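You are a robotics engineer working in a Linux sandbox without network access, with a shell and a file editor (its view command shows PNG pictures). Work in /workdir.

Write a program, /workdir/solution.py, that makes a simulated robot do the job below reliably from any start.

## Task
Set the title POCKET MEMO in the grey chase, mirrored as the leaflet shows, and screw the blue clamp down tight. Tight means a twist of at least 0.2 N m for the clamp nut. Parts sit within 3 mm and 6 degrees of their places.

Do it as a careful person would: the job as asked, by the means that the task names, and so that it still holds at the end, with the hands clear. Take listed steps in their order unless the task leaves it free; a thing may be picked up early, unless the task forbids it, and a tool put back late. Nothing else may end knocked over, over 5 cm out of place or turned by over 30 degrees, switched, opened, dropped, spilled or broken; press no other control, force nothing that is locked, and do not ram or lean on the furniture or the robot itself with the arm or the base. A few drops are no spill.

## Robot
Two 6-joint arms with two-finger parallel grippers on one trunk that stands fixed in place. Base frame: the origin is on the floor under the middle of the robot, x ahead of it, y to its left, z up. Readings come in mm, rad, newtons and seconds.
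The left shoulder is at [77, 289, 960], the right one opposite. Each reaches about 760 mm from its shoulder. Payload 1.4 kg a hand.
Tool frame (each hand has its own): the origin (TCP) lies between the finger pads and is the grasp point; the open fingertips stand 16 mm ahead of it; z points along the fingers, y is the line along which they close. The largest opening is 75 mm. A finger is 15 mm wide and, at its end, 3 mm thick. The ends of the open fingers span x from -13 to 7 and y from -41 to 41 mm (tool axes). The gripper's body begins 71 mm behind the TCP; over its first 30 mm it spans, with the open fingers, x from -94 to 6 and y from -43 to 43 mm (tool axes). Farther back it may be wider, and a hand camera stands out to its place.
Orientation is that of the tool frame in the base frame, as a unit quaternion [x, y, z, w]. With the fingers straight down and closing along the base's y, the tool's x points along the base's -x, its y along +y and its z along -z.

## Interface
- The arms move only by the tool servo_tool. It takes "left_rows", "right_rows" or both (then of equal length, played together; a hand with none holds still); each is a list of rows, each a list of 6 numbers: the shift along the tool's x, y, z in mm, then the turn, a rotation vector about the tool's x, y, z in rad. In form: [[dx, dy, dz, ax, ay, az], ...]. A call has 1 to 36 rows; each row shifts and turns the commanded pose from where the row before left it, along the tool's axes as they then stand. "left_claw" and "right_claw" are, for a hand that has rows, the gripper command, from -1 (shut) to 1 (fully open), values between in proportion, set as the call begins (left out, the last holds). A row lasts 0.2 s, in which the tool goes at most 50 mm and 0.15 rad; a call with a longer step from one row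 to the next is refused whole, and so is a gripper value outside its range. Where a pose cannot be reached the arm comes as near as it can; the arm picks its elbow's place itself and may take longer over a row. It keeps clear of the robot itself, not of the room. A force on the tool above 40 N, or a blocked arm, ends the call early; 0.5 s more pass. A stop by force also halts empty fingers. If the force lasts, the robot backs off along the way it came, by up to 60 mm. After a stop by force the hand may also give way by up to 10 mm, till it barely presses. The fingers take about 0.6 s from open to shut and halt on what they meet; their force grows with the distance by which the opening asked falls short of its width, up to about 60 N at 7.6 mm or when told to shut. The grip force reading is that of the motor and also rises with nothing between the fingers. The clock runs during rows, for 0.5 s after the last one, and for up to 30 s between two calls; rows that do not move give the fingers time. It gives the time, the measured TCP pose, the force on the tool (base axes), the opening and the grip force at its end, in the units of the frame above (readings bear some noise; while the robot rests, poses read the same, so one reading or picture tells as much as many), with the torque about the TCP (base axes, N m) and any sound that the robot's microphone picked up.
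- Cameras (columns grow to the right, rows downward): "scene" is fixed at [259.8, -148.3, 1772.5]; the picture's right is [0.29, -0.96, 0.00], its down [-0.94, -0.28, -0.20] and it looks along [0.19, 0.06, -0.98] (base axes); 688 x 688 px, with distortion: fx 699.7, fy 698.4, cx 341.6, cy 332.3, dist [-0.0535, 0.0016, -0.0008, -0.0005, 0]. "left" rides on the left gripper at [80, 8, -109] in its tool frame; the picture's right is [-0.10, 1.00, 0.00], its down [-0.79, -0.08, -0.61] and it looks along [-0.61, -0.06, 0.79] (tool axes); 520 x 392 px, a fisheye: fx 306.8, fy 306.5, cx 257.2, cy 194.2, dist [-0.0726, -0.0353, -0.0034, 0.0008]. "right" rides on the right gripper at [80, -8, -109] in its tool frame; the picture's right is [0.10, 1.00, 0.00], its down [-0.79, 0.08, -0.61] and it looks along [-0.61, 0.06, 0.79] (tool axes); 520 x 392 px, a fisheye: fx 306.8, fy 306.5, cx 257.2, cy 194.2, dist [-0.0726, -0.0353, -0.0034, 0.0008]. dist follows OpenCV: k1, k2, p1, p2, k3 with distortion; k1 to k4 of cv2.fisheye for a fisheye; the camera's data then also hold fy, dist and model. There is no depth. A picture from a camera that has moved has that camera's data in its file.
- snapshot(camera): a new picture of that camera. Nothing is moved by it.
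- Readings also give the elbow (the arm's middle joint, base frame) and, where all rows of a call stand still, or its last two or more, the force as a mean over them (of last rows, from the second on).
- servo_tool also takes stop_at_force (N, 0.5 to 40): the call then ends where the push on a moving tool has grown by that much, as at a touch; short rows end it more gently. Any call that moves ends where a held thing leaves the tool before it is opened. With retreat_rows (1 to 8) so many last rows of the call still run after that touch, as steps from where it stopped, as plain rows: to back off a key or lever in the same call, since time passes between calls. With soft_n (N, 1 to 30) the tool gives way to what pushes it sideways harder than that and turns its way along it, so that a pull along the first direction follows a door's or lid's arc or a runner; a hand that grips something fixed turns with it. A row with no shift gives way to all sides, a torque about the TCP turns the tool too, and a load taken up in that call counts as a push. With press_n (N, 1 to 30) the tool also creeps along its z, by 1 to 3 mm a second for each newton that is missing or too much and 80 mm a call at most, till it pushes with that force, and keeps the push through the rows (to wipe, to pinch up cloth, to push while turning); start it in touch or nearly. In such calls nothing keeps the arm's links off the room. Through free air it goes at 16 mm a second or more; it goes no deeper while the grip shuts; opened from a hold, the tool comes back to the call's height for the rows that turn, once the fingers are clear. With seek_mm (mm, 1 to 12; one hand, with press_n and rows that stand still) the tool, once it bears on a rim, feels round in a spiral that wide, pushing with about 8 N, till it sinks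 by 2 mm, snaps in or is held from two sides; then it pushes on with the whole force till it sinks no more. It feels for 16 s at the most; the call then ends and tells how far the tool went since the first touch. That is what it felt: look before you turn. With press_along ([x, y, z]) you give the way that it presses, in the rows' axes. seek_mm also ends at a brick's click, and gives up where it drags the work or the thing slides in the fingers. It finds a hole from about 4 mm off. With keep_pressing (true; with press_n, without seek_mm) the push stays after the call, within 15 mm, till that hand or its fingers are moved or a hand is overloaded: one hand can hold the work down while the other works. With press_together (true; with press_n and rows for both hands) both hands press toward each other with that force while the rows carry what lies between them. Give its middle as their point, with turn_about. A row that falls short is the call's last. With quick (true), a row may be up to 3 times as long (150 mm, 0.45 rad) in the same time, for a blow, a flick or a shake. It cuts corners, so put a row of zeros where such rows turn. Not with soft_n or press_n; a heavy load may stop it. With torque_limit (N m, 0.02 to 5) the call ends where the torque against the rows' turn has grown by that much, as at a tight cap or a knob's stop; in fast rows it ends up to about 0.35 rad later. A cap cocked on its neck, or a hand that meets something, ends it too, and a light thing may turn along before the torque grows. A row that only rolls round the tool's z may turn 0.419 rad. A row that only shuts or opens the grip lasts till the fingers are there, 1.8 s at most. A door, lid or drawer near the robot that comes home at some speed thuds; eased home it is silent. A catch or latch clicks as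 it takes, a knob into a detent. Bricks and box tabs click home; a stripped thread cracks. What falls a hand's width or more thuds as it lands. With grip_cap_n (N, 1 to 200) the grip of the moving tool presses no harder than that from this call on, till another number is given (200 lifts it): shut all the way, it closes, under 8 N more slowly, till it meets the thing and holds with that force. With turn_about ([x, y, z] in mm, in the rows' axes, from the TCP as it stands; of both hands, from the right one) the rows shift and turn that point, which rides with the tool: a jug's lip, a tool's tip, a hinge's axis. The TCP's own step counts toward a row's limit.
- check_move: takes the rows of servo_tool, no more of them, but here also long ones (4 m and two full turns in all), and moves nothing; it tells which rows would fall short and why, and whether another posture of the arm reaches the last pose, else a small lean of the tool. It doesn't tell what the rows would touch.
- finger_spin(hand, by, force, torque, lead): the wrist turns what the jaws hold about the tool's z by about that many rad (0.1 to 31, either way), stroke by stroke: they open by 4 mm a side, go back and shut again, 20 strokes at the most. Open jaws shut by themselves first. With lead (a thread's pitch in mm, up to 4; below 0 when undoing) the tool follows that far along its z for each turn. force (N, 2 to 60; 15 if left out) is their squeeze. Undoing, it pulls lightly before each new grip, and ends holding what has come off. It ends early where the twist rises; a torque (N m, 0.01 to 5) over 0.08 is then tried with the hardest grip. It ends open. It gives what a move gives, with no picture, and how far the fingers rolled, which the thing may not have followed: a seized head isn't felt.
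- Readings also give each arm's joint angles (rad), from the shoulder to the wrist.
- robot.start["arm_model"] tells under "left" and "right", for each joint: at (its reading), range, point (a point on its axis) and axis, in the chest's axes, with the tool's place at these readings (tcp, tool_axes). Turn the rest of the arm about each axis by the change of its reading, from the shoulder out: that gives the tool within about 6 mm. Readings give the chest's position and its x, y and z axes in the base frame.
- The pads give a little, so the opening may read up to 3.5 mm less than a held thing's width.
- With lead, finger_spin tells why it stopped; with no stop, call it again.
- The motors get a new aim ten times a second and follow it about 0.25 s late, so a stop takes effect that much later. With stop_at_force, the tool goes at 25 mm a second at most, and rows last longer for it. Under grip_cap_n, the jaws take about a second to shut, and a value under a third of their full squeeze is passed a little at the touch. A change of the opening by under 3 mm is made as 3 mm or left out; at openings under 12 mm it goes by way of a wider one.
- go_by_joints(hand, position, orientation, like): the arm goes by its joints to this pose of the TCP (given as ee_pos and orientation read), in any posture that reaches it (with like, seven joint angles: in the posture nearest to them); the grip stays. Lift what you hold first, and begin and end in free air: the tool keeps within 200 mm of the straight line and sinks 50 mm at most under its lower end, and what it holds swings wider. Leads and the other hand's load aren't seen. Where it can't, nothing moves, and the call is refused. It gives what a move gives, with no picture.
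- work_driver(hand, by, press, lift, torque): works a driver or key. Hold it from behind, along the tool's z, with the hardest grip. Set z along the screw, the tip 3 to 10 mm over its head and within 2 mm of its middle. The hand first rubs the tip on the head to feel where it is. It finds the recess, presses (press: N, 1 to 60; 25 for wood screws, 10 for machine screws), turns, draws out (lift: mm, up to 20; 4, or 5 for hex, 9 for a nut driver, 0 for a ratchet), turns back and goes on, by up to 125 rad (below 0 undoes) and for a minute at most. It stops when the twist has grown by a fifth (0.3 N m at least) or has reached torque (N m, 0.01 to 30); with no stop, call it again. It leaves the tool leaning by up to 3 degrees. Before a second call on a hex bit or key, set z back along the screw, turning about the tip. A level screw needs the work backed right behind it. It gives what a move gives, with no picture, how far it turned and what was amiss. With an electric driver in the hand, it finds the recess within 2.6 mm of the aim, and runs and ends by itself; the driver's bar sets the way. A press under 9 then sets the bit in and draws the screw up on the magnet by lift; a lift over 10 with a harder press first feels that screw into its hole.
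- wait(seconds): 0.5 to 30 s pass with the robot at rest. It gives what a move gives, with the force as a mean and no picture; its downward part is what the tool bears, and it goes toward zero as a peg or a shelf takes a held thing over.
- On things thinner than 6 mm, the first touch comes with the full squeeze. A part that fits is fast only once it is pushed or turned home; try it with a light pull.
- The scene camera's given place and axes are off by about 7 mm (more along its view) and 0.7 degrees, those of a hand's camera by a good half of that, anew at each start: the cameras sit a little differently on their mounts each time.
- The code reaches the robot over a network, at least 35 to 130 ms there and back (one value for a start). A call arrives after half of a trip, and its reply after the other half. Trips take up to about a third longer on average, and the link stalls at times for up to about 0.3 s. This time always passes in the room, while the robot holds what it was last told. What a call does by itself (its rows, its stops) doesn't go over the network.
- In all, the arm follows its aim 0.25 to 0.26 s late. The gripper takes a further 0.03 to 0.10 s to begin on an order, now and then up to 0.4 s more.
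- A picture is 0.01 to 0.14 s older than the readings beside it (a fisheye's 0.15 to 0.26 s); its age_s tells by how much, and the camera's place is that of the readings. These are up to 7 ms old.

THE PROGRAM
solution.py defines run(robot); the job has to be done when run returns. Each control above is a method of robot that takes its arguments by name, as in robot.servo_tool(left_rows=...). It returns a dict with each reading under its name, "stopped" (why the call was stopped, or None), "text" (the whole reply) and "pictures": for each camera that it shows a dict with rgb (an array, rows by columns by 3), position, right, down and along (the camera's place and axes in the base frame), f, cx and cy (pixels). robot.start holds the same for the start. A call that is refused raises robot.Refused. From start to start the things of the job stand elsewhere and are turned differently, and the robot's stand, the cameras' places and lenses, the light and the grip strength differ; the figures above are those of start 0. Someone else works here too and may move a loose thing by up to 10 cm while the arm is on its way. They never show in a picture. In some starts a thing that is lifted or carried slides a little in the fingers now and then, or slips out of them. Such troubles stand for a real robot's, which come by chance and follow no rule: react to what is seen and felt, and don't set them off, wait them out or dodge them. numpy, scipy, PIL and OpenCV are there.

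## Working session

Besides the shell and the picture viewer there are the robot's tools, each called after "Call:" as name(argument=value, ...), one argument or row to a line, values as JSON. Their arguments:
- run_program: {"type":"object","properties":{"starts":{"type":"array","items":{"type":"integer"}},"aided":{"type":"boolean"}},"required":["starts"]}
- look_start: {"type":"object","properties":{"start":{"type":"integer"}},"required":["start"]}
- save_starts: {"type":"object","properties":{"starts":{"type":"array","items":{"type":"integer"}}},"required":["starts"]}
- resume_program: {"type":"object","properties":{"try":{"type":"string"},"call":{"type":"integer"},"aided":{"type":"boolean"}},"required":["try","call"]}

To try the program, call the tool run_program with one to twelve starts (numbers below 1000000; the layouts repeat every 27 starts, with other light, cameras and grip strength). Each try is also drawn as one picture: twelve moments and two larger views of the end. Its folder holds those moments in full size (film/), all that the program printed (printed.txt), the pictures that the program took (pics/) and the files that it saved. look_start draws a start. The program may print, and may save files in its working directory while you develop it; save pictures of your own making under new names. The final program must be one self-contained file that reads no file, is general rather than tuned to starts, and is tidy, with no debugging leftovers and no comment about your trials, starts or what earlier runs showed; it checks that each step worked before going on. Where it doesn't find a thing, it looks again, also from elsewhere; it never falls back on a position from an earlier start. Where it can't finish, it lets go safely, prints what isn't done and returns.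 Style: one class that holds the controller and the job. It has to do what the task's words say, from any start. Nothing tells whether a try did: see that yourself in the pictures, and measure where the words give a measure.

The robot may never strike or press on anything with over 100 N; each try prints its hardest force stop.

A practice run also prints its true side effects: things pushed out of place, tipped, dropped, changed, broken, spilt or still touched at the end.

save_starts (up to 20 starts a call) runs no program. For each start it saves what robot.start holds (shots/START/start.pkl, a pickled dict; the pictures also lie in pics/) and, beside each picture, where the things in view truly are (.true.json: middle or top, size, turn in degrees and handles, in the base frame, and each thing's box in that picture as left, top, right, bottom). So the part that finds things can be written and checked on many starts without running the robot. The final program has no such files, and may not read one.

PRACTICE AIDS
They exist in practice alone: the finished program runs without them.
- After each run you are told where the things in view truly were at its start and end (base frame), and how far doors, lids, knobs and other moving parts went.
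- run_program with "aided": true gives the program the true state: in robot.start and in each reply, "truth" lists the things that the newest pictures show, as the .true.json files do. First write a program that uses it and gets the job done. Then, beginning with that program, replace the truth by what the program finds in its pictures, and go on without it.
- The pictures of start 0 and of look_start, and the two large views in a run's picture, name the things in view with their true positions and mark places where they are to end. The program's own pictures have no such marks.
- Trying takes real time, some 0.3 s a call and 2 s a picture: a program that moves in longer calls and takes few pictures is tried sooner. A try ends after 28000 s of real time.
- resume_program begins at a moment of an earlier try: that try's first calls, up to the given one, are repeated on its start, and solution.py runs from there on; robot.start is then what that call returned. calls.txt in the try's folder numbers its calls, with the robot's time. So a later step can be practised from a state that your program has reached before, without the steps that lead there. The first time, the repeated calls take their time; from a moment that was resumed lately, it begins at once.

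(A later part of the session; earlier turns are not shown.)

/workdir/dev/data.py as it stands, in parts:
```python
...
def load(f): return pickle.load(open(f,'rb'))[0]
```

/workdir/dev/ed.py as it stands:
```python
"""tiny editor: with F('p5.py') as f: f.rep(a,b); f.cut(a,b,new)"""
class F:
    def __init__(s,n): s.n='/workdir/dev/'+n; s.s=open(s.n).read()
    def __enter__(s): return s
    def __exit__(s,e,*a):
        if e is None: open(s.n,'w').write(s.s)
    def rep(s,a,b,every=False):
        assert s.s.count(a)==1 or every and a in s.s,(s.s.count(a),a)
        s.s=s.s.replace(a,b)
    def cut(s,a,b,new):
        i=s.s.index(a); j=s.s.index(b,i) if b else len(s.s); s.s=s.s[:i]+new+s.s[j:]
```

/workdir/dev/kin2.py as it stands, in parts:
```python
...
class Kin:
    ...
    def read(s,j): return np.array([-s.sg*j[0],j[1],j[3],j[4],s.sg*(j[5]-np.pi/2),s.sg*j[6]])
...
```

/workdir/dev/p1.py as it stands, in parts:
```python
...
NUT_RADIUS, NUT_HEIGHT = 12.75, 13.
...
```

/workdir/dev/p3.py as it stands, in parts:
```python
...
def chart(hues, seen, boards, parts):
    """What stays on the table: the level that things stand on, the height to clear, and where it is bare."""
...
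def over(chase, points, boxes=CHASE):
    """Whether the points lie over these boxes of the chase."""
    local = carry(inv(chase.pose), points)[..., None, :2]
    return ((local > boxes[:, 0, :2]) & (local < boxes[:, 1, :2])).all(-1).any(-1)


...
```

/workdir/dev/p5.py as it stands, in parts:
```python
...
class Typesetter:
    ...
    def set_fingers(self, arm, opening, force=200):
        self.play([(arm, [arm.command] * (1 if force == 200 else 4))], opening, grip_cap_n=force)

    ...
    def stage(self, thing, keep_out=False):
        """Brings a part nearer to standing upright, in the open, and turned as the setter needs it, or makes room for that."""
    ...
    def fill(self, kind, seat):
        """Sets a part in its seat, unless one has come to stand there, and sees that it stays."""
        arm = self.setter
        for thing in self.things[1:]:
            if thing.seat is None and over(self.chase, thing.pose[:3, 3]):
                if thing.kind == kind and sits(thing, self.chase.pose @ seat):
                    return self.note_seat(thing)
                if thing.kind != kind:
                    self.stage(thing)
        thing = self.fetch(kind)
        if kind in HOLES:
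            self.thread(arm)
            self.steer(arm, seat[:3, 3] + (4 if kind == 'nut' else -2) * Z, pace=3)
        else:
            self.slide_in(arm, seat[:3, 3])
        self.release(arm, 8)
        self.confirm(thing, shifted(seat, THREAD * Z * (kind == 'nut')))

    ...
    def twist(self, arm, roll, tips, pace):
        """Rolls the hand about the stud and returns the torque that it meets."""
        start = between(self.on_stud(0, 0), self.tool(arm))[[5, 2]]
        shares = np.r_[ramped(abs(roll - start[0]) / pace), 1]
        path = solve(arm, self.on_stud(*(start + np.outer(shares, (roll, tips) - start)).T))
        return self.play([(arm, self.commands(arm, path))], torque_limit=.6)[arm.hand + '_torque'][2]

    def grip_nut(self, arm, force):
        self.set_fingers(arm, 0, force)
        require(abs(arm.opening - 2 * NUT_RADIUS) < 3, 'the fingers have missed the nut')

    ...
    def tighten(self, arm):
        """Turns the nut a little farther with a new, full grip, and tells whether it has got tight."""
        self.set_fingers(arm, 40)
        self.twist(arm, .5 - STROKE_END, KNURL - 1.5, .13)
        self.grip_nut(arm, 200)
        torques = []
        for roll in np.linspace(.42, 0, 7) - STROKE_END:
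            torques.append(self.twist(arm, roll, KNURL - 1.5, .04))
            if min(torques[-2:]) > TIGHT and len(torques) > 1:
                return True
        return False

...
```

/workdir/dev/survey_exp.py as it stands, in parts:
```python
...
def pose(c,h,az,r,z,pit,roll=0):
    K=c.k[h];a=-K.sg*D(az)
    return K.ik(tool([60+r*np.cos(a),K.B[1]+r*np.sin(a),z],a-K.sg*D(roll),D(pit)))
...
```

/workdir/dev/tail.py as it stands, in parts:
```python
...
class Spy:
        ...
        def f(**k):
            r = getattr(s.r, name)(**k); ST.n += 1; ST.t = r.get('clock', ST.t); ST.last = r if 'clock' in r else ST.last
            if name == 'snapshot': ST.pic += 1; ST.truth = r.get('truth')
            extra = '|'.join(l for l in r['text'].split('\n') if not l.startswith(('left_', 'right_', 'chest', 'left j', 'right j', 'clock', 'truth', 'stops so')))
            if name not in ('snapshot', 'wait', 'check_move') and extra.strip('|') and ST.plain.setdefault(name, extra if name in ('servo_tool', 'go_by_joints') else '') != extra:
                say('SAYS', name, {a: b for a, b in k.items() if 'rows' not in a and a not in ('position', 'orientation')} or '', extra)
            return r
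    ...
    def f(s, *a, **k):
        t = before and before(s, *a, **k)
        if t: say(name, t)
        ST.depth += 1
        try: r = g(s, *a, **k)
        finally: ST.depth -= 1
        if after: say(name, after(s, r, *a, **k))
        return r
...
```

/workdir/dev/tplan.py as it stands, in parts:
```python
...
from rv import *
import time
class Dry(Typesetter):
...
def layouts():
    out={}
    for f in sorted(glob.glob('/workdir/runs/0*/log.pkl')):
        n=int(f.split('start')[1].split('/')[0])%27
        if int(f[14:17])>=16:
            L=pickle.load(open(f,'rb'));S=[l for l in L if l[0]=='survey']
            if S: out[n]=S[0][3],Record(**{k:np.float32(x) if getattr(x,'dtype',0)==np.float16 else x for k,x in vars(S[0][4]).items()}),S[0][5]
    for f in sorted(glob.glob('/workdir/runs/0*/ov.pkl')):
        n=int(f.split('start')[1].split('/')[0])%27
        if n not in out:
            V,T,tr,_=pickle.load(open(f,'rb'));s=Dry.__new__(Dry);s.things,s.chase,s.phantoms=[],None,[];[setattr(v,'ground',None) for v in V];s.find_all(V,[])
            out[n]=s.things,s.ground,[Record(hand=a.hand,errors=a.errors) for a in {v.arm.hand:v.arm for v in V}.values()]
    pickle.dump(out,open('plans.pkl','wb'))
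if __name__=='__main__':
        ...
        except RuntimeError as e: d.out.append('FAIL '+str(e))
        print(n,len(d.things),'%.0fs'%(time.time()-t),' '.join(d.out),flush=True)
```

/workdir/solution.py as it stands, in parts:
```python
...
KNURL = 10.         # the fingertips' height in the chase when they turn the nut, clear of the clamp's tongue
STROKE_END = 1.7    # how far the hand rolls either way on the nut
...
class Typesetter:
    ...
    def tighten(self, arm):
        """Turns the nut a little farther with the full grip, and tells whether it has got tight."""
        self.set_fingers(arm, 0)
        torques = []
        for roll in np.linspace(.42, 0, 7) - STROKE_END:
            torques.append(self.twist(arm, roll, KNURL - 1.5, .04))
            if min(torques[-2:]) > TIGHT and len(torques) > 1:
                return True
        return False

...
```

```bash
cd /workdir/dev; cat > a.py <<'E'
from ed import F
with F('p5.py') as f:
    f.rep('''        """Turns the nut a little farther with a new, full grip, and tells whether it has got tight."""
        self.set_fingers(arm, 40)
        self.twist(arm, .5 - STROKE_END, KNURL - 1.5, .13)
        self.grip_nut(arm, 200)
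''','''        """Turns the nut a little farther with the full grip, and tells whether it has got tight."""
        if arm.opening < NUT_RADIUS:
            self.set_fingers(arm, 40)
            self.twist(arm, .5 - STROKE_END, KNURL - 1.5, .13)
        self.grip_nut(arm, 200)
''')
    f.rep('''                if thing.kind != kind:
                    self.stage(thing)''','''                while thing.kind != kind and over(self.chase, thing.pose[:3, 3]):
                    self.stage(thing)''')
E
python3 a.py
python3 - <<'E'
s=open('tplan.py').read()
s=s.replace("""    pickle.dump(out,open('plans.pkl','wb'))""","""    for f in sorted(glob.glob('maps/*.pkl')):
        m=pickle.load(open(f,'rb'));n=int(f.split('start')[1][:-4])%27
        if int(f[5:8])>=16:
            d='/workdir/runs/'+f[5:-4];S=[l for l in pickle.load(open(d+'/log.pkl','rb')) if l[0]=='survey'][0]
            out[n]=S[3],chart(np.float32(m['hues']),m['seen'],m['boards'],S[3]),S[5]
    pickle.dump(out,open('plans.pkl','wb'))""")
s=s.replace("""    for f in sorted(glob.glob('/workdir/runs/0*/log.pkl')):
        n=""","""    for f in []:
        n=""").replace("if n not in out:","if n in (2,9,21):")
s=s.replace("""' '.join(d.out),flush=True)""","""' '.join(d.out),'%dMB'%(resource.getrusage(0).ru_maxrss/1024),flush=True)""").replace("import time","import time,resource")
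open('tplan.py','w').write(s)
E
python3 tplan.py new 99; ls ../runs/*/ov.pkl | sed -E 's/.*start([0-9]+).*/\1/' | awk '{printf "%d ", $1%27}'; (timeout 570 python3 tplan.py 0 1 2 3 4 5 6 7 8 9 10 11 12 > /tmp/a.txt 2>&1 & timeout 570 python3 tplan.py 13 14 15 16 17 18 19 20 21 22 23 24 25 26 > /tmp/b.txt 2>&1; wait); cat /tmp/a.txt /tmp/b.txt
```

```text
0 3 5 7 10 12 15 17 22 24 25 26 3 7 24 0 17 16s CHASEr(soft 5.0 lift 43) Pr! Or! id Cr3 Cr! Kr1 Kr! Er1 Er! Tr2 Tr! spr! Mr2 Mr! Er3 Er! Ml2 Mr! Or! spr4 spr! clr3 clr! nur2 nur! 521MB
1 17 20s clr1 CHASEl(soft 3.8 lift 42) Pr! Or2 Or! Cr2 Cr! Kl1 Kr! Er! Tl1 Tr! spr3 spr! Ml2 Mr! Er2 Er! Ml2 Mr! Ol2 Or! spl2 spr! clr! nur2 nur! 539MB
3 17 19s CHASEr(soft 4.0 lift 42) Pr! id Or3 Or! Cr! Kr2 Kr! Er2 Er! Tr2 Tr! spr! Mr2 Mr! Er3 Er! Mr2 Mr! id Or3 Or! spr! clr2 clr! nur2 nur! 539MB
4 17 20s CHASEl(soft 4.0 lift 51) Pr2 Pr! Or2 Or! Cr1 Cr! Kr! Er2 Er! Tr1 Tr! spr! Mr! El2 Er! Mr3 Mr! Or2 Or! spl2 spr! cll2 clr! nul2 nur! 539MB
5 16 15s CHASEl(soft 3.3 lift 43) Pl3 Pl! Ol1 Ol! Cr2 Cl! Kl2 Kl! El2 El! Tl! spl2 spl! Ml2 Ml! El2 El! Mr2 Ml! Ol1 Ol! spr5 spl! cll! nul! 539MB
6 17 12s CHASEl(soft 4.4 lift 43) Pl2 Pl! Ol! Cl! Kl3 Kl! El1 El! Tl5 Tl! spl! Mr1 Ml! El2 El! Ml5 Ml! Ol3 Ol! spl! cll2 cll! nul! 539MB
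7 17 22s Ol2 El1 CHASEr(soft 5.5 lift 43) Pl! Ol! Cr1 Cl! Kl2 Kl! El! Tl4 Tl! spl2 spl! Ml2 Ml! El2 El! Ml2 Ml! Or2 Ol! spl2 spl! cll2 cll! nul! 542MB
8 17 21s clr1 CHASEl(soft 4.1 lift 43) Pr1 Pr! Or1 Or! Cl2 Cr! Kl2 Kr! Er! Tr! spr! Mr3 Mr! El2 Er! Mr4 Mr! Or2 Or! spr2 spr! clr! nur2 nur! 543MB
10 17 14s CHASEr(soft 3.2 lift 20) Pr3 Pr! Or2 Or! Cr2 Cr! Kr2 Kr! Er! Tl2 Tr! spr! Mr! Er2 Er! Ml2 Mr! id Or4 Or1 Or! spr2 spr! clr2 clr! nur! 543MB
11 17 37s CHASEr(soft 4.1 lift 39) Pr2 Pl! Ol2 Ol! Cl3 Cl! Kl2 Kl! El! Tl2 Tl! spl! Ml1 Ml! El1 El! Ml2 Ml! Ol3 Ol! spl2 spl! cll1 cll! nul2 nul! 543MB
12 17 17s El1 CHASEl(soft 4.6 lift 42) Pl! Ol! Cl! Kl2 Kl! El! Tl2 Tl! spl! Ml1 Ml! El! Ml2 Ml! id Ol3 Ol! spl! cll2 cll! nul2 nul! 544MB
13 17 16s CHASEl(soft 4.6 lift 42) Pr2 Pr! Ol2 Or! Cr2 Cr! Kl2 Kr! Er1 Er! Tl2 Tr! spr! Mr2 Mr! Er4 Er! Ml2 Mr! Or3 Or! spl3 spr! clr3 clr! nur! 521MB
14 17 21s CHASEr(soft 4.0 lift 43) Pr1 Pr! Or2 Or! Cr! Kr2 Kr! Er1 Er! Tr2 Tr! spr! Mr2 Mr! Er2 Er! Mr2 Mr! Or2 Or! spl8 spr3 spr! clr2 clr! nur2 nur! 524MB
15 17 18s Mr1 CHASEr(soft 4.2 lift 39) Pr1 Pr! Ol1 Or! Cr2 Cr! Kl2 Kr! Er1 Er! id Tl4 Tl4 Tr! spr! Mr! Er2 Er! Ml1 Mr! Ol2 Or! spr2 spr! clr2 clr! nur! 540MB
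16 17 31s CHASEr(soft 4.1 lift 32) Pr2 Pl! Or2 Ol! Cr2 Cl! Kr2 Kl! El2 El! Tl! spl2 spl! Ml2 Ml! Er2 El! Ml2 Ml! Ol3 Ol! spr2 spl! cll2 cll! nur2 nul! 540MB
17 17 21s CHASEl(soft 3.7 lift 42) Pr2 Pl! Or1 Ol! Cr2 Cl! Kl2 Kl! El1 El! Tl2 Tl! spl! Mr2 Ml! El2 El! Ml2 Ml! id Or8 Ol! spl2 spl! cll2 cll! nur2 nul! 540MB
18 17 14s Er1 CHASEr(soft 3.9 lift 43) Pl2 Pr! Or! Cr1 Cr! Kr2 Kr! Er! Tr2 Tr! spr! Mr! Er! Mr! Or1 Or! spr! clr2 clr! nur! 541MB
19 17 16s Pl2 Pl! Or1 Ol! Cl2 Cl! Kl! El! Tl3 Tl! spl! Ml2 Ml! El! Ml2 Ml! Ol2 Ol! spl2 spl! cll2 cll! nul2 nul! 541MB
20 17 21s CHASEr(soft 4.1 lift 43) Pl2 Pl! Ol2 Ol! Cr2 Cl! Kl1 Kl! El2 El! Tl1 Tl! spr2 spl! Ml2 Ml! El2 El! Mr1 Ml! Ol2 Ol! spl2 spl! cll2 cll! nul3 nul! 541MB
22 17 29s spr1 CHASEl(soft 4.7 lift 20) id Pr8 Pl! Ol1 Ol! Cl3 Cl! Kl1 Kl! El2 El! Tl! spr1 spl! Ml! El2 El! Ml2 Ml! Ol2 Ol! spl2 spl! cll! nur2 nul! 541MB
23 16 9s Pr1 Pl! Ol1 Ol! Cl! Kl2 Kl! El! Tl2 Tl! spl2 spl! Ml! El! Ml2 Ml! Ol2 Ol! spl2 spl! clr3 cll! nul! 541MB
24 17 14s CHASEr(soft 3.5 lift 43) Pl2 Pl! Ol1 Ol! Cl2 Cl! Kl! El1 El! Tl2 Tl! spl! Ml3 Ml! Er2 El! id Ml3 Ml4 Ml! Ol1 Ol! spr1 spl! cll2 cll! nul! 541MB
25 17 14s CHASEl(soft 3.4 lift 20) Pr2 Pl! Ol2 Ol! Cl2 Cl! Kl2 Kl! Er1 El! id id Tl3 Tl4 Tl! spl! Ml! El3 El! Ml2 Ml! Ol2 Ol! spl2 spl! clr2 cll! nul! 541MB
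26 17 35s CHASEl(soft 3.8 lift 20) Pl2 Pl! Ol2 Ol! Cr2 Cl! Kl1 Kl! El! id Tl2 Tr5 Tl! spl2 spl! Ml2 Ml! El2 El! Mr2 Ml! Ol2 Ol! spl2 spl! cll2 cll! nul2 nul! 541MB
```

```bash
cd /workdir/dev; cat build.sh; wc -l p*.py tail.py; ls /workdir; ls /workdir/tries 2>/dev/null | tail -20; free -m; df -h /workdir
```

```text
#!/bin/bash
# build.sh [extra.py] : development build; build.sh final : the clean program
cd /workdir/dev
if [ "$1" = final ]; then cat p0.py p1.py p2.py p3.py p4.py p5.py > ../solution.py; else cat p0.py p1.py p2.py p3.py p4.py p5.py tail.py $1 > ../solution.py; fi
python3 -m py_compile ../solution.py && wc -l ../solution.py
   314 p0.py
   242 p1.py
   143 p2.py
   335 p3.py
   282 p4.py
   797 p5.py
     5 prep.py
    84 tail.py
  2202 total
__pycache__
dev
pics
runs
shots
solution.py
start0
v
               total        used        free      shared  buff/cache   available
Mem:            3984         337        3679          13         182        3647
Swap:              0           0           0
Filesystem      Size  Used Avail Use% Mounted on
/dev/vda        252G   13G   70G  15% /
```

```bash
cd /workdir/dev; cat p0.py p1.py
```

```text
"""Sets the title POCKET MEMO in the chase and screws the clamp down.

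Lengths are in mm, angles in rad, poses are 4 x 4 matrices in the base frame.
"""
from contextlib import suppress
from itertools import product
from types import SimpleNamespace as Record

import cv2
import numpy as np
from numpy import pi, radians
from numpy.linalg import inv, norm
from scipy import ndimage
from scipy.spatial.transform import Rotation

# ---------------------------------------------------------------- geometry

X, Y, Z = np.eye(3)


def rot(vector):
    """Rotation matrices of one or many rotation vectors."""
    vector = np.asarray(vector, float)
    return Rotation.from_rotvec(vector.reshape(-1, 3)).as_matrix().reshape(vector.shape + (3,))


def about(axis, angle):
    return rot(np.multiply.outer(angle, axis))


def frame(R=np.eye(3), p=(0, 0, 0)):
    p = np.asarray(p, float)
    T = np.zeros(np.broadcast_shapes(R.shape[:-2], p.shape[:-1]) + (4, 4))
    T[..., :3, :3], T[..., :3, 3], T[..., 3, 3] = R, p, 1
    return T


def carry(T, points):
    """Points of a frame, given in its parent; many frames give many sets of points."""
    return np.asarray(points) @ np.swapaxes(T[..., :3, :3], -1, -2) + (T[..., None, :3, 3] if T.ndim > 2 else T[:3, 3])


def nudged(T, step):
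    """The pose shifted, and turned about its own origin, along the parent's axes."""
    step = np.asarray(step, float)
    return frame(rot(step[..., 3:]) @ T[..., :3, :3], T[..., :3, 3] + step[..., :3])


def between(A, B):
    """The step that nudges A to B."""
    R = B[..., :3, :3] @ np.swapaxes(A[..., :3, :3], -1, -2)
    turn = Rotation.from_matrix(R.reshape(-1, 3, 3)).as_rotvec().reshape(R.shape[:-1])
    return np.concatenate([B[..., :3, 3] - A[..., :3, 3], turn], -1)


def shifted(T, shift):
    return frame(T[..., :3, :3], T[..., :3, 3] + shift)


def heading(vector):
    return np.arctan2(vector[..., 1], vector[..., 0])


def wrapped(angle, period=2 * pi):
    return (angle + period / 2) % period - period / 2


def grid(*axes):
    return np.stack(np.meshgrid(*axes, indexing='ij'), -1).astype(float)


def span(half, step):
    return np.arange(-round(half / step), round(half / step) + 1) * step


# ---------------------------------------------------------------- the arms

SIDE = {'left': 1, 'right': -1}
SHOULDER = {hand: np.array([60., 300 * side, 960]) for hand, side in SIDE.items()}
UPPER_ARM, FOREARM, ELBOW_BEND, WRIST, TCP = 264, 252.24, .2401, 74, np.array([44, 0, 166.25])
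DOWN = np.diag([-1., 1, -1])
LOWEST = np.array([-2.5, -1.53, .27, -1.53, -1.53, -2.055])
HIGHEST = np.array([2.5, 2.05, 3.05, 1.53, 1.53, 2.055])
STIFFNESS = np.array([80, 80, 80, 10, 10, 10]) * 1e3    # N mm / rad
FRICTION = np.array([6, 22, 16, 10, 8, 10]) * 1e-3      # how far a joint trails its command
LAG = np.array([0, 0, 0, .45, .45, .45])                # rows by which the wrist follows later than the arm
PLAY = np.array([2.2, 0, 0, 0, 1.8, 2.8]) * 1e-3        # lost at each change of direction, unseen by the readings
SLACK = np.array([1.6, 1.5, 1.2, 2.7, 1.7, 2.2]) * 1e-3  # what remains unknown of a joint in any one posture
FINGER = np.array([[5.5, 2.5, 16], [-8, 2.5, 16], [6.5, 7, -13], [-28, 7, -13], [6.5, 23, -51], [-62, 23, -51],
                   [6.5, 23, -70], [-94, 23, -70]])     # outer corners of a finger's cross sections
HULL = np.vstack([FINGER + 37.5 * Y, (FINGER + 37.5 * Y) * (1, -1, 1), [103, 0, -124], [80, 0, -107]])    # camera last
PLATE, POST = np.array([96, -98]), 95    # from a shoulder: front and top of the plate under it, and its own radius


def wrist_place(q):
    """The wrist from the shoulder, for the joints: swing, shoulder, elbow, wrist pitch, wrist yaw, roll."""
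    angles = np.cumsum(q[..., 1:4], -1) - (0, ELBOW_BEND, 0)
    out, up = 20 + np.sin(angles) @ (UPPER_ARM, FOREARM, WRIST), np.cos(angles) @ (UPPER_ARM, FOREARM, WRIST)
    return np.stack([out * np.cos(q[..., 0]), out * np.sin(q[..., 0]), up], -1)


def forward(hand, q):
    R = about(Z, q[..., 0]) @ about(Y, q[..., 1:4].sum(-1) - pi) @ about(X, q[..., 4]) @ about(Z, q[..., 5]) @ DOWN
    return frame(R, SHOULDER[hand] + wrist_place(q) + R @ TCP)


def inverse(hand, T):
    """Joints for a tool pose; out of reach the elbow comes out beyond its limit."""
    R = T[..., :3, :3]
    wrist = T[..., :3, 3] - R @ TCP - SHOULDER[hand]
    swing = heading(wrist)
    M = about(Z, -swing) @ R @ DOWN
    tilt = pi + np.arctan2(M[..., 0, 2], M[..., 2, 2])
    out = norm(wrist[..., :2], axis=-1) - 20 - WRIST * np.sin(tilt)
    up = wrist[..., 2] - WRIST * np.cos(tilt)
    cosine = (out ** 2 + up ** 2 - UPPER_ARM ** 2 - FOREARM ** 2) / (2 * UPPER_ARM * FOREARM)
    bend = np.arccos(np.clip(cosine, -1, 1))
    shoulder = np.arctan2(out, up) - np.arctan2(FOREARM * np.sin(bend), UPPER_ARM + FOREARM * np.cos(bend))
    elbow = bend + ELBOW_BEND - np.maximum(cosine - 1, 0)
    return np.stack([swing, shoulder, elbow, tilt - shoulder - elbow, -np.arcsin(np.clip(M[..., 1, 2], -1, 1)),
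                     np.arctan2(M[..., 1, 0], M[..., 1, 1])], -1)


def clearance(q):
    """How far the hand stays from the robot's body."""
    points = carry(forward('left', q), HULL) - SHOULDER['left']
    beyond = points[..., ::2] - PLATE
    plate = norm(np.maximum(beyond, 0), axis=-1) + np.minimum(beyond.max(-1), 0)
    return np.minimum(plate.min(-1) - 10, norm(points[..., -1, :2], axis=-1) - POST)


def leeway(q):
    """How far the joints stay from their limits, the elbow from straight and the hand from the body."""
    bend = q[..., 2] - ELBOW_BEND
    return np.minimum.reduce([np.minimum(q - LOWEST, HIGHEST - q)[..., [0, 1, 3, 4, 5]].min(-1),
                              .3 * bend * np.maximum(bend, .4) - .1 * (bend < 0), (clearance(q) - 18) / 150])


def drag(q):
    """How the joints' friction grows with the weight that they bear."""
    return np.array([1, norm(wrist_place(q)[:2]) / 400, 1, 1 + abs(np.sin(q[1:4].sum())), 1, 1])


def jacobian(hand, q):
    q = q[..., None, :]
    return np.swapaxes(between(forward(hand, q), forward(hand, q + 1e-4 * np.eye(6))), -1, -2) / 1e-4


def tool_axes(yaw, pitch=0.):
    """Fingers down, the camera behind them as seen along yaw; pitch swings the fingertips ahead."""
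    return about(Z, yaw) @ about(Y, -np.asarray(pitch)) @ DOWN


# ---------------------------------------------------------------- the parts

TABLE, BOARD = 740., 8.
DEPTH, TYPE_HEIGHT, RELIEF, STROKE, CAP = 17., 23., 1.9, 2.6, 6.5
NICK = -6.    # the height of the groove in the side that a letter's foot points to, from its middle
WIDTH = dict(P=12, O=14, C=13, K=13, E=12, T=12, M=16, R=12, F=11, spacer=9)


def arc(x, y, radius, start, end):
    return [(x + radius * np.cos(a), y + radius * np.sin(a)) for a in radians(np.linspace(start, end, 17))]


GLYPHS = dict(  # half width and strokes of the mirrored faces
    P=(5.3, [[(4, -7), (4, 7)], [(4, 5.2)] + arc(-1.05, 2.25, 2.95, 90, 270) + [(4, -.7)]]),
    O=(6.5, [arc(0, 0, 5.2, 0, 360)]),
    C=(5.6, [arc(-.9, 0, 5.2, -125, 125)]),
    K=(6.2, [[(4.8, -7), (4.8, 7)], [(3.8, -1.3), (-5, 7)], [(.5, 1), (-5.6, -7)]]),
    E=(5.15, [[(3.85, -7), (3.85, 7)], [(4, 5.2), (-6, 5.2)], [(4, 0), (-2.9, 0)], [(4, -5.2), (-6, -5.2)]]),
    T=(5.5, [[(0, -7), (0, 5)], [(-6, 5.2), (6, 5.2)]]),
    M=(7.3, [[(-6, -7), (-6, 7)], [(6, -7), (6, 7)], [(-5.6, 7), (0, -3.2), (5.6, 7)]]),
    R=(5.5, [[(4.2, -7), (4.2, 7)], [(4, 5.2)] + arc(-1.25, 2.25, 2.95, 90, 270) + [(4, -.7)],
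             [(-.6, -1), (-4.6, -7)]]),
    F=(4.85, [[(3.55, -7), (3.55, 7)], [(4, 5.2), (-6, 5.2)], [(4, -.2), (-2.7, -.2)]]))


def glyph_image(letter, scale=10):
    """The glyph on a 24 mm square, indexed by x and y."""
    half, strokes = GLYPHS[letter]
    image = np.zeros((24 * scale + 1,) * 2, np.uint8)
    for stroke in strokes:
        corners = np.round((np.array(stroke)[:, ::-1] + 12) * scale).astype(np.int32)
        cv2.polylines(image, [corners], False, 1, round(STROKE * scale) - 1)
    return image * (abs(grid(*[span(12, 1 / scale)] * 2)) <= (half, CAP)).all(-1).astype(np.float32)


def glyph_bank(yaws):
    """Sample points, and for each letter and yaw the weights and the normalised pattern there."""
    points = grid(span(10, 1), span(10, 1), [0]).reshape(-1, 3)
    points = points[norm(points, axis=1) < 10.1]
    local = (points @ about(Z, yaws))[..., :2]
    weights, patterns = [], []
    for letter in GLYPHS:
        image = cv2.GaussianBlur(glyph_image(letter), (0, 0), 7)
        pattern = ndimage.map_coordinates(image, np.moveaxis((local + 12) * 10, -1, 0), order=1)
        weight = np.clip((np.array([WIDTH[letter], DEPTH]) / 2 + .3 - abs(local)).min(-1), .04, 1)
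        weight /= weight.sum(1, keepdims=True)
        pattern -= (weight * pattern).sum(1, keepdims=True)
        weights.append(weight)
        patterns.append(weight * pattern / np.sqrt((weight * pattern ** 2).sum(1, keepdims=True)))
    return Record(points=points, yaws=yaws, weights=np.float32(weights), patterns=np.float32(patterns))


BANK = glyph_bank(radians(np.arange(0, 360, 7.5)))


def glyph_match(samples):
    """Correlation and contrast of sampled brightness with every letter at every yaw."""
    weights, patterns = (a.reshape(-1, a.shape[-1]).T for a in (BANK.weights, BANK.patterns))
    samples = samples - samples.mean(-1, keepdims=True)
    spread = np.sqrt(np.maximum(samples ** 2 @ weights - (samples @ weights) ** 2, 0) + 4)
    shape = samples.shape[:-1] + BANK.weights.shape[:2]
    return (samples @ patterns / spread).reshape(shape), spread.reshape(shape)


# ---------------------------------------------------------------- pictures

CORNER, CELLS = np.array([170., -640.]), (600, 1280)   # the mapped part of the table, 1 mm a cell


def lens(view, angle):
    k, square = view.dist, angle * angle
    return angle * (1 + square * (k[0] + square * (k[1] + square * (k[2] + square * k[3]))))


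def project(view, points, T=None):
    """Pixels of points given in the base frame, or in the frame T."""
    points = carry(inv(view.pose) if T is None else inv(view.pose) @ T, points)
    radius = np.hypot(points[..., 0], points[..., 1]) + 1e-9
    scale = lens(view, np.minimum(np.arctan2(radius, points[..., 2]), 1.25)) / radius
    return points[..., :2] * scale[..., None] * view.focal + view.centre


def sample(image, pixels, border=cv2.BORDER_REPLICATE):
    places = np.float32(pixels).reshape(-1, pixels.shape[-2], 2)
    return cv2.remap(image, places, None, cv2.INTER_LINEAR, borderMode=border).reshape(pixels.shape[:-1] + image.shape[2:])


def clear(view, pixels):
    """Whether these pixels show the room, not the fingers or the picture's rim."""
    return sample(view.free, pixels, cv2.BORDER_CONSTANT) > .5


def in_the_open(view, points, margin):
    """Whether the boards and the clutter leave these points in sight, by this margin."""
    if view.ground is None:
        return True
    rays = view.pose[:3, 3] - points
    ways = points + rays / norm(rays, axis=1, keepdims=True) * np.geomspace(1.5, 35, 9)[:, None, None]
    return (ways[..., 2] - margin > TABLE + np.minimum(lookup(view.ground.height, ways), 20)).all(0)


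def free_pixels(view, tool, opening, margin):
    """Mask of what the hand leaves open; tool is the tool's pose in the base frame."""
    rows, columns = view.rgb.shape[:2]
    hidden = np.zeros((rows, columns), np.uint8)
    for side in (1, -1):
        for i in (0, 2, 4):
            outer = FINGER[i:i + 4]
            corners = (np.vstack([outer, outer * (1, 0, 1)]) + Y * opening / 2) * (1, side, 1)
            cv2.fillConvexPoly(hidden, cv2.convexHull(np.int32(project(view, corners, tool).round())), 1)
    hidden[int(view.centre[1] + .26 * view.focal[1]):] = 1
    hidden = cv2.dilate(hidden, cv2.getStructuringElement(cv2.MORPH_ELLIPSE, (2 * margin + 1,) * 2))
    inside = norm((grid(range(rows), range(columns))[..., ::-1] - view.centre) / view.focal, axis=-1) < .86
    return np.float32(np.pad((inside & (hidden == 0))[2:-2, 2:-2], 2))


def hide(view, thing):
    """Leaves a part out of all further fits in the view."""
    for box in SHAPES[thing.kind].boxes:
        outer = project(view, corners(box + [[-1.5], [1.5]]), thing.pose)
        cv2.fillConvexPoly(view.free, cv2.convexHull(np.int32(outer.round())), 0)
    view.field = None


def from_above(view, height):
    """The picture laid flat on a level plane, and how many pixels fall on a mm there."""
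    points = grid(*[CORNER[i] + np.arange(1.5, CELLS[i], 4) for i in (0, 1)], [height])[:, :, 0]
    ray = view.pose[:3, 3] - points
    detail = view.focal[0] * ray[..., 2] / (ray ** 2).sum(-1)
    pixels, detail = (cv2.resize(np.float32(a), CELLS[::-1]) for a in (project(view, points), detail))
    return sample(view.rgb, pixels), detail * clear(view, pixels)


def peaks(image, gap, least, most):
    """Cells of the strongest local maxima, one of each tie."""
    image = image + np.linspace(0, 1e-6, image.size).reshape(image.shape)
    cells = np.argwhere((image > least) & (image >= cv2.dilate(image, np.ones((gap, gap)))))
    return cells[np.argsort(-image[tuple(cells.T)])[:most]]


def read_letters(view, height):
    """The glyphs that face up at about this height, each as its letter, its pose from the camera and a score."""
    picture, detail = from_above(view, height)
    red = np.float32(picture[..., 0])
    strokes = cv2.morphologyEx(cv2.GaussianBlur(red, (0, 0), .6), cv2.MORPH_TOPHAT, np.ones((5, 5)))
    gaps = cv2.morphologyEx(cv2.GaussianBlur(red, (0, 0), .6), cv2.MORPH_BLACKHAT, np.ones((9, 9)))
    usable = cv2.erode(detail, np.ones((13, 13))) > .5
    busy = np.sqrt(cv2.GaussianBlur(strokes, (0, 0), 4) * cv2.GaussianBlur(gaps, (0, 0), 4)) * usable
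    found = []
    offsets = grid(span(4, 1), span(4, 1)).reshape(-1, 2)
    for cell in peaks(busy, 11, 5, 40):
        scores, _ = glyph_match(sample(red, (cell + offsets[:, None] + BANK.points[:, :2])[..., ::-1]))
        if scores.max() < .55:
            continue
        cells = cell + offsets[scores.max((1, 2)).argmax()] + offsets / 4
        scores, spread = glyph_match(sample(red, (cells[:, None] + BANK.points[:, :2])[..., ::-1]))
        best = place, letter, yaw = np.unravel_index(scores.argmax(), scores.shape)
        if scores[best] > .7 and spread[best] > 8:
            pose = frame(about(Z, BANK.yaws[yaw]), [*(CORNER + cells[place]), height])
            found.append(Record(kind=list(GLYPHS)[letter], local=inv(view.pose) @ pose, score=scores[best], view=view))
    return found


# ---------------------------------------------------------------- edge models

def inside(boxes, points):
    return ((points[:, None] > boxes[:, 0]) & (points[:, None] < boxes[:, 1])).all(2).any(1)


def creases(boxes, step):
    """Rows of point, direction, two face normals and bright side, along the edges of joined boxes."""
    rows = []
    for low, high in boxes:
        for axis in range(3):
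            along, u, v = np.roll(np.eye(3), -axis, 0)
            count = max(2, round((high - low) @ along / step))
            shares = grid((np.arange(count) + .5) / count, [0, 1], [0, 1]).reshape(-1, 3) @ [along, u, v]
            points = low + shares * (high - low)
            filled = sum(inside(boxes, points + .05 * (i * u + j * v)) for i in (-1, 1) for j in (-1, 1))
            rows += [np.r_[point, along, np.zeros(9)] for point in points[filled % 2 == 1]]
    return rows


def circle(centre, radius, step, top, side):
    """The same for a level circle, whose top and side faces look up or down, out or in."""
    outward = about(Z, np.linspace(0, 2 * pi, round(2 * pi * radius / step), endpoint=False)) @ X
    return [np.r_[centre + radius * out, np.cross(Z, out), top * Z, side * out if side else top * Z, 0, 0, 0]
            for out in outward]


def outline(letter, height):
    """The same for a glyph."""
    image = glyph_image(letter)
    slope = np.stack(np.gradient(cv2.GaussianBlur(image, (0, 0), 4)) + (0 * image,), -1)
    rows = []
    for contour in cv2.findContours(np.uint8(image), cv2.RETR_LIST, cv2.CHAIN_APPROX_NONE)[0]:
        for j, i in contour[::13, 0]:
            inward = slope[i, j] / norm(slope[i, j])
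            rows.append(np.r_[i / 10 - 12, j / 10 - 12, height, np.cross(Z, inward), Z, Z, inward])
    return rows


def shape(boxes, rows):
    boxes, rows = np.array(boxes, float), np.array(rows)
    bounds = np.array([boxes[:, 0].min(0), boxes[:, 1].max(0)])
    return Record(boxes=boxes, bounds=bounds, high=bounds[1], rows=rows, points=rows[:, :3],
                  along=rows[:, 3:6], faces=rows[:, 6:12].reshape(-1, 2, 3), bright=rows[:, 12:])


def block_shape(width, height, relief, letter=None):
    half = np.array([width, DEPTH - .2, height]) / 2
    body = np.array([[-half, half - relief * Z]])
    model = shape(body, creases(body, 2) + (outline(letter, height / 2) if letter else []))
    model.bounds[1] = half
    return model


FLOOR = 14.    # the chase's frame lies on its floor, this high above the table, with x toward the end wall
RAIL, WALL, SLOT, STUD = 12., 71.1, 15.8, np.array([-56.5, 0, 16])
CHASE = np.array([[[-83, -35.9, -12], [82.3, 35.9, 0]], [[WALL, -34.4, 0], [82.3, 34.4, RAIL]],
                  [[-20.5, 25.3, 0], [WALL, 34.4, RAIL]], [[-20.5, -34.4, 0], [WALL, -25.3, RAIL]],
                  [[-3.4, -6.35, 0], [WALL, 6.35, RAIL]]])
CLAMP = np.array([[[20, -24, -10], [32, 24, 10]], [[-32, -13.9, -10], [20, 13.9, -5.3]]])
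BOARDS = np.array([[[-77, -75, 0], [77, 75, BOARD]], [[-78, 75, 0], [78, 80, 12]], [[-78, -80, 0], [78, -75, 12]]])
HOLE = np.array([-18., 0, -5.3])
NUT_RADIUS, NUT_HEIGHT = 12.75, 13.


def nut_shape():
    """A knurled disc on a low collar, which stays hidden."""
    halves, top = np.array([[12, 4, 0], [9, 9, 0], [4, 12, 0]]) + Z * NUT_HEIGHT / 2, Z * NUT_HEIGHT / 2
    model = shape(np.stack([3 * Z - halves, halves], 1), circle(top, NUT_RADIUS, 2, 1, 1)
                  + circle(3 * Z - top, NUT_RADIUS, 2, -1, 1) + circle(top, 3.1, 1.5, 1, 0))
    model.bounds[0] = -model.high
    return model


def fingers_shape():
    """The outline of the open fingers as their camera sees it."""
    lines = (((6.5, 2, 15), (6.5, 7, -13), Y, 14), ((6.5, 7, -13), (6.5, 20.3, -45), Y, 12),
             ((6.5, .2, 16), (-8, .2, 16), -Y, 4), ((-8, .2, 16), (-40, .2, -30), -Y, 14),
             ((6.5, .3, 13.8), (6.5, 1.5, 13.8), Z, 2))
    rows = [np.r_[point + 37.5 * Y, np.subtract(end, start) / norm(np.subtract(end, start)), np.zeros(6), bright]
            * np.tile((1, side, 1), 5) for side in (1, -1) for start, end, bright, count in lines
            for point in np.linspace(start, end, count + 2)[1:-1]]
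    return shape([np.zeros((2, 3))], rows)


SHAPES = {letter: block_shape(WIDTH[letter], TYPE_HEIGHT, RELIEF, letter) for letter in GLYPHS}
SHAPES.update(spacer=block_shape(WIDTH['spacer'], 20, 0), block=block_shape(13, TYPE_HEIGHT, RELIEF), nut=nut_shape(),
              empty=shape([*CHASE, [[-78, -31, -FLOOR], [78, 31, -12]]], creases(CHASE, 3)),
              board=shape(BOARDS, creases(BOARDS, 7)), fingers=fingers_shape(),
              clamp=shape(CLAMP, creases(CLAMP, 2.5) + circle(HOLE, 3.3, 1.5, 1, 0)))


def model_chase(seated):
    """Brings the chase's model up to date with the parts in it, and that of its edges that run across."""
    parts = [(SHAPES['empty'], 0 * Z)] + [(SHAPES[thing.kind], thing.seat[:3, 3]) for thing in seated if thing.kind != 'nut']
    boxes = np.vstack([model.boxes + place for model, place in parts])
    rows = np.vstack([model.rows + np.pad(place, (0, 12)) for model, place in parts])
    SHAPES.update(chase=shape(boxes, rows), ends=shape(boxes, rows[abs(rows[:, 4]) > .7]))


def blocked(boxes, eye, points):
    """Whether the boxes hide the points from the eye."""
    rays = (points - eye)[:, None] + 1e-9
    near, far = (boxes[:, 0] + .2 - eye) / rays, (boxes[:, 1] - .2 - eye) / rays
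    enter, leave = np.minimum(near, far).max(2), np.maximum(near, far).min(2)
    return ((enter < leave) & (enter < 1) & (leave > 0)).any(1)


def edges_in_view(view, kind, pose, others=()):
    """Which edge points of a part show, their pixels, the edges' normals there and their bright side."""
    model = SHAPES[kind]
    eye = carry(inv(pose), view.pose[:3, 3])
    rays = eye - model.points
    shown = (model.faces * rays[:, None]).sum(2).max(1) >= .25 * norm(rays, axis=1) * model.bright.any(1) * model.faces.any((1, 2))
    shown &= ~blocked(model.boxes, eye, model.points) & in_the_open(view, carry(pose, model.points), -1.5)
    for other in others:
        T = inv(other.pose) @ pose
        shown &= ~blocked(SHAPES[other.kind].boxes, carry(T, eye), carry(T, model.points))
    pixels, ahead, lighter = project(view, model.points + .1 * np.stack([0 * model.along, model.along, model.bright]), pose)
    length = norm(ahead - pixels, axis=1)
    shown &= clear(view, pixels) & (length > .03)
    normals = (ahead - pixels)[shown, ::-1] * (-1, 1) / length[shown, None]
    return shown, pixels[shown], normals, np.sign(((lighter - pixels)[shown] * normals).sum(1))


def edge_field(view):
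    """Edge strength, with the doubled direction of the gradient as its phase."""
    if view.field is None:
        smooth = cv2.GaussianBlur(view.tone, (0, 0), .7)
        gradient = (cv2.Sobel(smooth, cv2.CV_32F, 1, 0) + 1j * cv2.Sobel(smooth, cv2.CV_32F, 0, 1)) / 8
        doubled = (gradient ** 2).sum(2)
        field = doubled / (abs(doubled) + 50) * view.free
        field = np.float32(np.dstack([field.real, field.imag]))
        view.field = field - cv2.GaussianBlur(field, (0, 0), 4)
    return view.field


def sweep(views, kind, pose, turns, shifts, others=(), every=1, axis=Z):
    """Edge support for a part turned about the axis and shifted: its sum, and the points that count."""
    total, count = np.zeros((2, len(turns), len(shifts)))
    for view in views:
        for i, turn in enumerate(turns):
            turned = nudged(pose, np.r_[0, 0, 0, turn * axis])
            shown, pixels, normals, _ = edges_in_view(view, kind, turned, others)
            if shown.sum() < 8:
                continue
            points = carry(turned, SHAPES[kind].points[shown][::every])
            pixels, normals = pixels[::every], normals[::every]
            slopes = project(view, points + np.eye(3)[:, None]) - pixels
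            found = sample(edge_field(view), pixels + np.tensordot(shifts, slopes, 1), cv2.BORDER_CONSTANT)
            phase = np.stack([normals[:, 0] ** 2 - normals[:, 1] ** 2, 2 * normals.prod(1)], 1)
            total[i] += found.reshape(len(shifts), -1) @ np.float32(phase.ravel())
            count[i] += len(pixels)
    return total, count


def nearest_edges(view, pixels, normals, bright, reach):
    """Offsets along the normals to the likeliest edge, and its steepness."""
    steps = span(reach + 1, .5)
    places = pixels[:, None] + normals[:, None] * steps[:, None]
    profile = sum(sample(view.tone, places + (normals[:, None, ::-1] * (side, -side))) for side in (-1, 0, 1)) / 3
    change = profile[:, 2:] - profile[:, :-2]
    slope = np.where(bright[:, None] == 0, norm(change, axis=2), np.maximum(change.sum(2) * bright[:, None], 0) / 1.7)
    before, at, after = slope[:, :-2], slope[:, 1:-1], slope[:, 2:]
    merit = np.sqrt(at) * ((at >= before) & (at >= after)) * np.exp(-(steps[2:-2] / reach) ** 2)
    best = np.arange(len(pixels)), merit.argmax(1)
    vertex = (before - after)[best] / np.minimum((before - 2 * at + after)[best], -1e-6) / 4
    return steps[2:-2][best[1]] + np.clip(vertex, -.5, .5), at[best] * (merit[best] > 0)


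def misfit(mark, pose):
    """How far the marked edges lie from the part at this pose, and how that changes with a nudge."""
    points = carry(pose, mark.points)
    pixels = project(mark.view, points + np.array([0 * X, X, Y, Z])[:, None] * .1)
    push = ((pixels[1:] - pixels[0]) * mark.normals).sum(2).T / .1
    return ((mark.pixels - pixels[0]) * mark.normals).sum(1), np.hstack([push, np.cross(points - pose[:3, 3], push)])


def refine(views, kind, guess, spread, others=(), reaches=(3, 2, 2, 1.5)):
    """Fits a part's edges in the views; spread holds the likely nudges of the guess as its columns."""
    amounts, pose, marks = np.zeros(spread.shape[1]), guess, []
    for reach in reaches:
        marks = []
        for view in views:
            shown, pixels, normals, bright = edges_in_view(view, kind, pose, others)
            if shown.sum() >= 12:
                offsets, slope = nearest_edges(view, pixels, normals, bright, reach)
                marks.append(Record(view=view, shown=shown, points=SHAPES[kind].points[shown], normals=normals,
                                    pixels=pixels + normals * offsets[:, None], strength=slope ** 2 / (slope ** 2 + 30)))
        if not marks:
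            return Record(kind=kind, pose=guess, marks=[], score=0, count=0)
        linear, start = [misfit(mark, pose) for mark in marks], amounts
        for _ in range(4):
            matrix, vector = np.eye(len(amounts)), 0
            for mark, (gap, change) in zip(marks, linear):
                change = change @ spread
                mark.weights = mark.strength / (1 + ((gap - change @ (amounts - start)) / (.45 * reach)) ** 2) ** 2
                weighted = change.T * mark.weights * min(.7, 50 / (mark.weights.sum() + 1e-9))
                matrix, vector = matrix + weighted @ change, vector + weighted @ (gap + change @ start)
            amounts = np.linalg.solve(matrix, vector)
        pose = nudged(guess, spread @ amounts)
    weights = np.concatenate([mark.weights for mark in marks])
    return Record(kind=kind, pose=pose, marks=marks, score=weights.mean(), count=len(weights))


def loose(across, height, tilt, turn):
    """The spread of a pose: mm across and in height, degrees of tilt and of turn."""
    return np.diag([across, across, height, *radians([tilt, tilt, turn])])


# ---------------------------------------------------------------- the hands' true places

# Likely size of an arm's errors: six joint zeros, two wrist flexes, the shoulder's place and lean.
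ERRORS = np.array([.003, .003, .003, .04, .025, .03, .009, .005, 2, 2, 2, .003, .003])


def true_tool(hand, q, errors):
    """Where the tool truly is when the joints stand at q."""
    tilt = q[..., 1:4].sum(-1)
    wrist = about(Z, q[..., 0]) @ about(Y, tilt - pi)
    weight = (np.cross(Z, forward(hand, q)[..., :3, :3] @ (TCP - (35, 0, 90)))[..., None, :] @ wrist)[..., 0, :]
    loads = np.stack([(weight[..., 1] + WRIST * np.sin(tilt)) / 150, weight[..., 0] / 80], -1)
    shoulder = (np.sin(q[..., 1]) + np.sin(q[..., 1] + q[..., 2] - ELBOW_BEND) + loads[..., 0] / 2) / 2
    q = q + errors[..., :6]
    q[..., 0] -= .26 * errors[..., 4]    # the readings are zeroed at the fingertips, so wrist errors come offset
    q[..., 1] += .011 * shoulder
    q[..., 2] += .0034
    q[..., 3:5] += (errors[..., 6:8] + (.024, .012)) * loads
    place = SHOULDER[hand] + errors[..., 8:11] + 238 * errors[..., 3:4] * X - Z
    lean = rot((errors[..., 11:] - (0, .013)) @ np.eye(3)[:2])
    return frame(lean, place) @ shifted(forward(hand, q), -SHOULDER[hand])


def solve(arm, T):
    """The joints that truly bring the arm's tool to the pose; they are beyond their limits where none do."""
    q = inverse(arm.hand, T)
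    for _ in range(4):
        q = np.clip(q, LOWEST, HIGHEST)
        q = inverse(arm.hand, T @ inv(true_tool(arm.hand, q, arm.errors)) @ forward(arm.hand, q))
    return q
```

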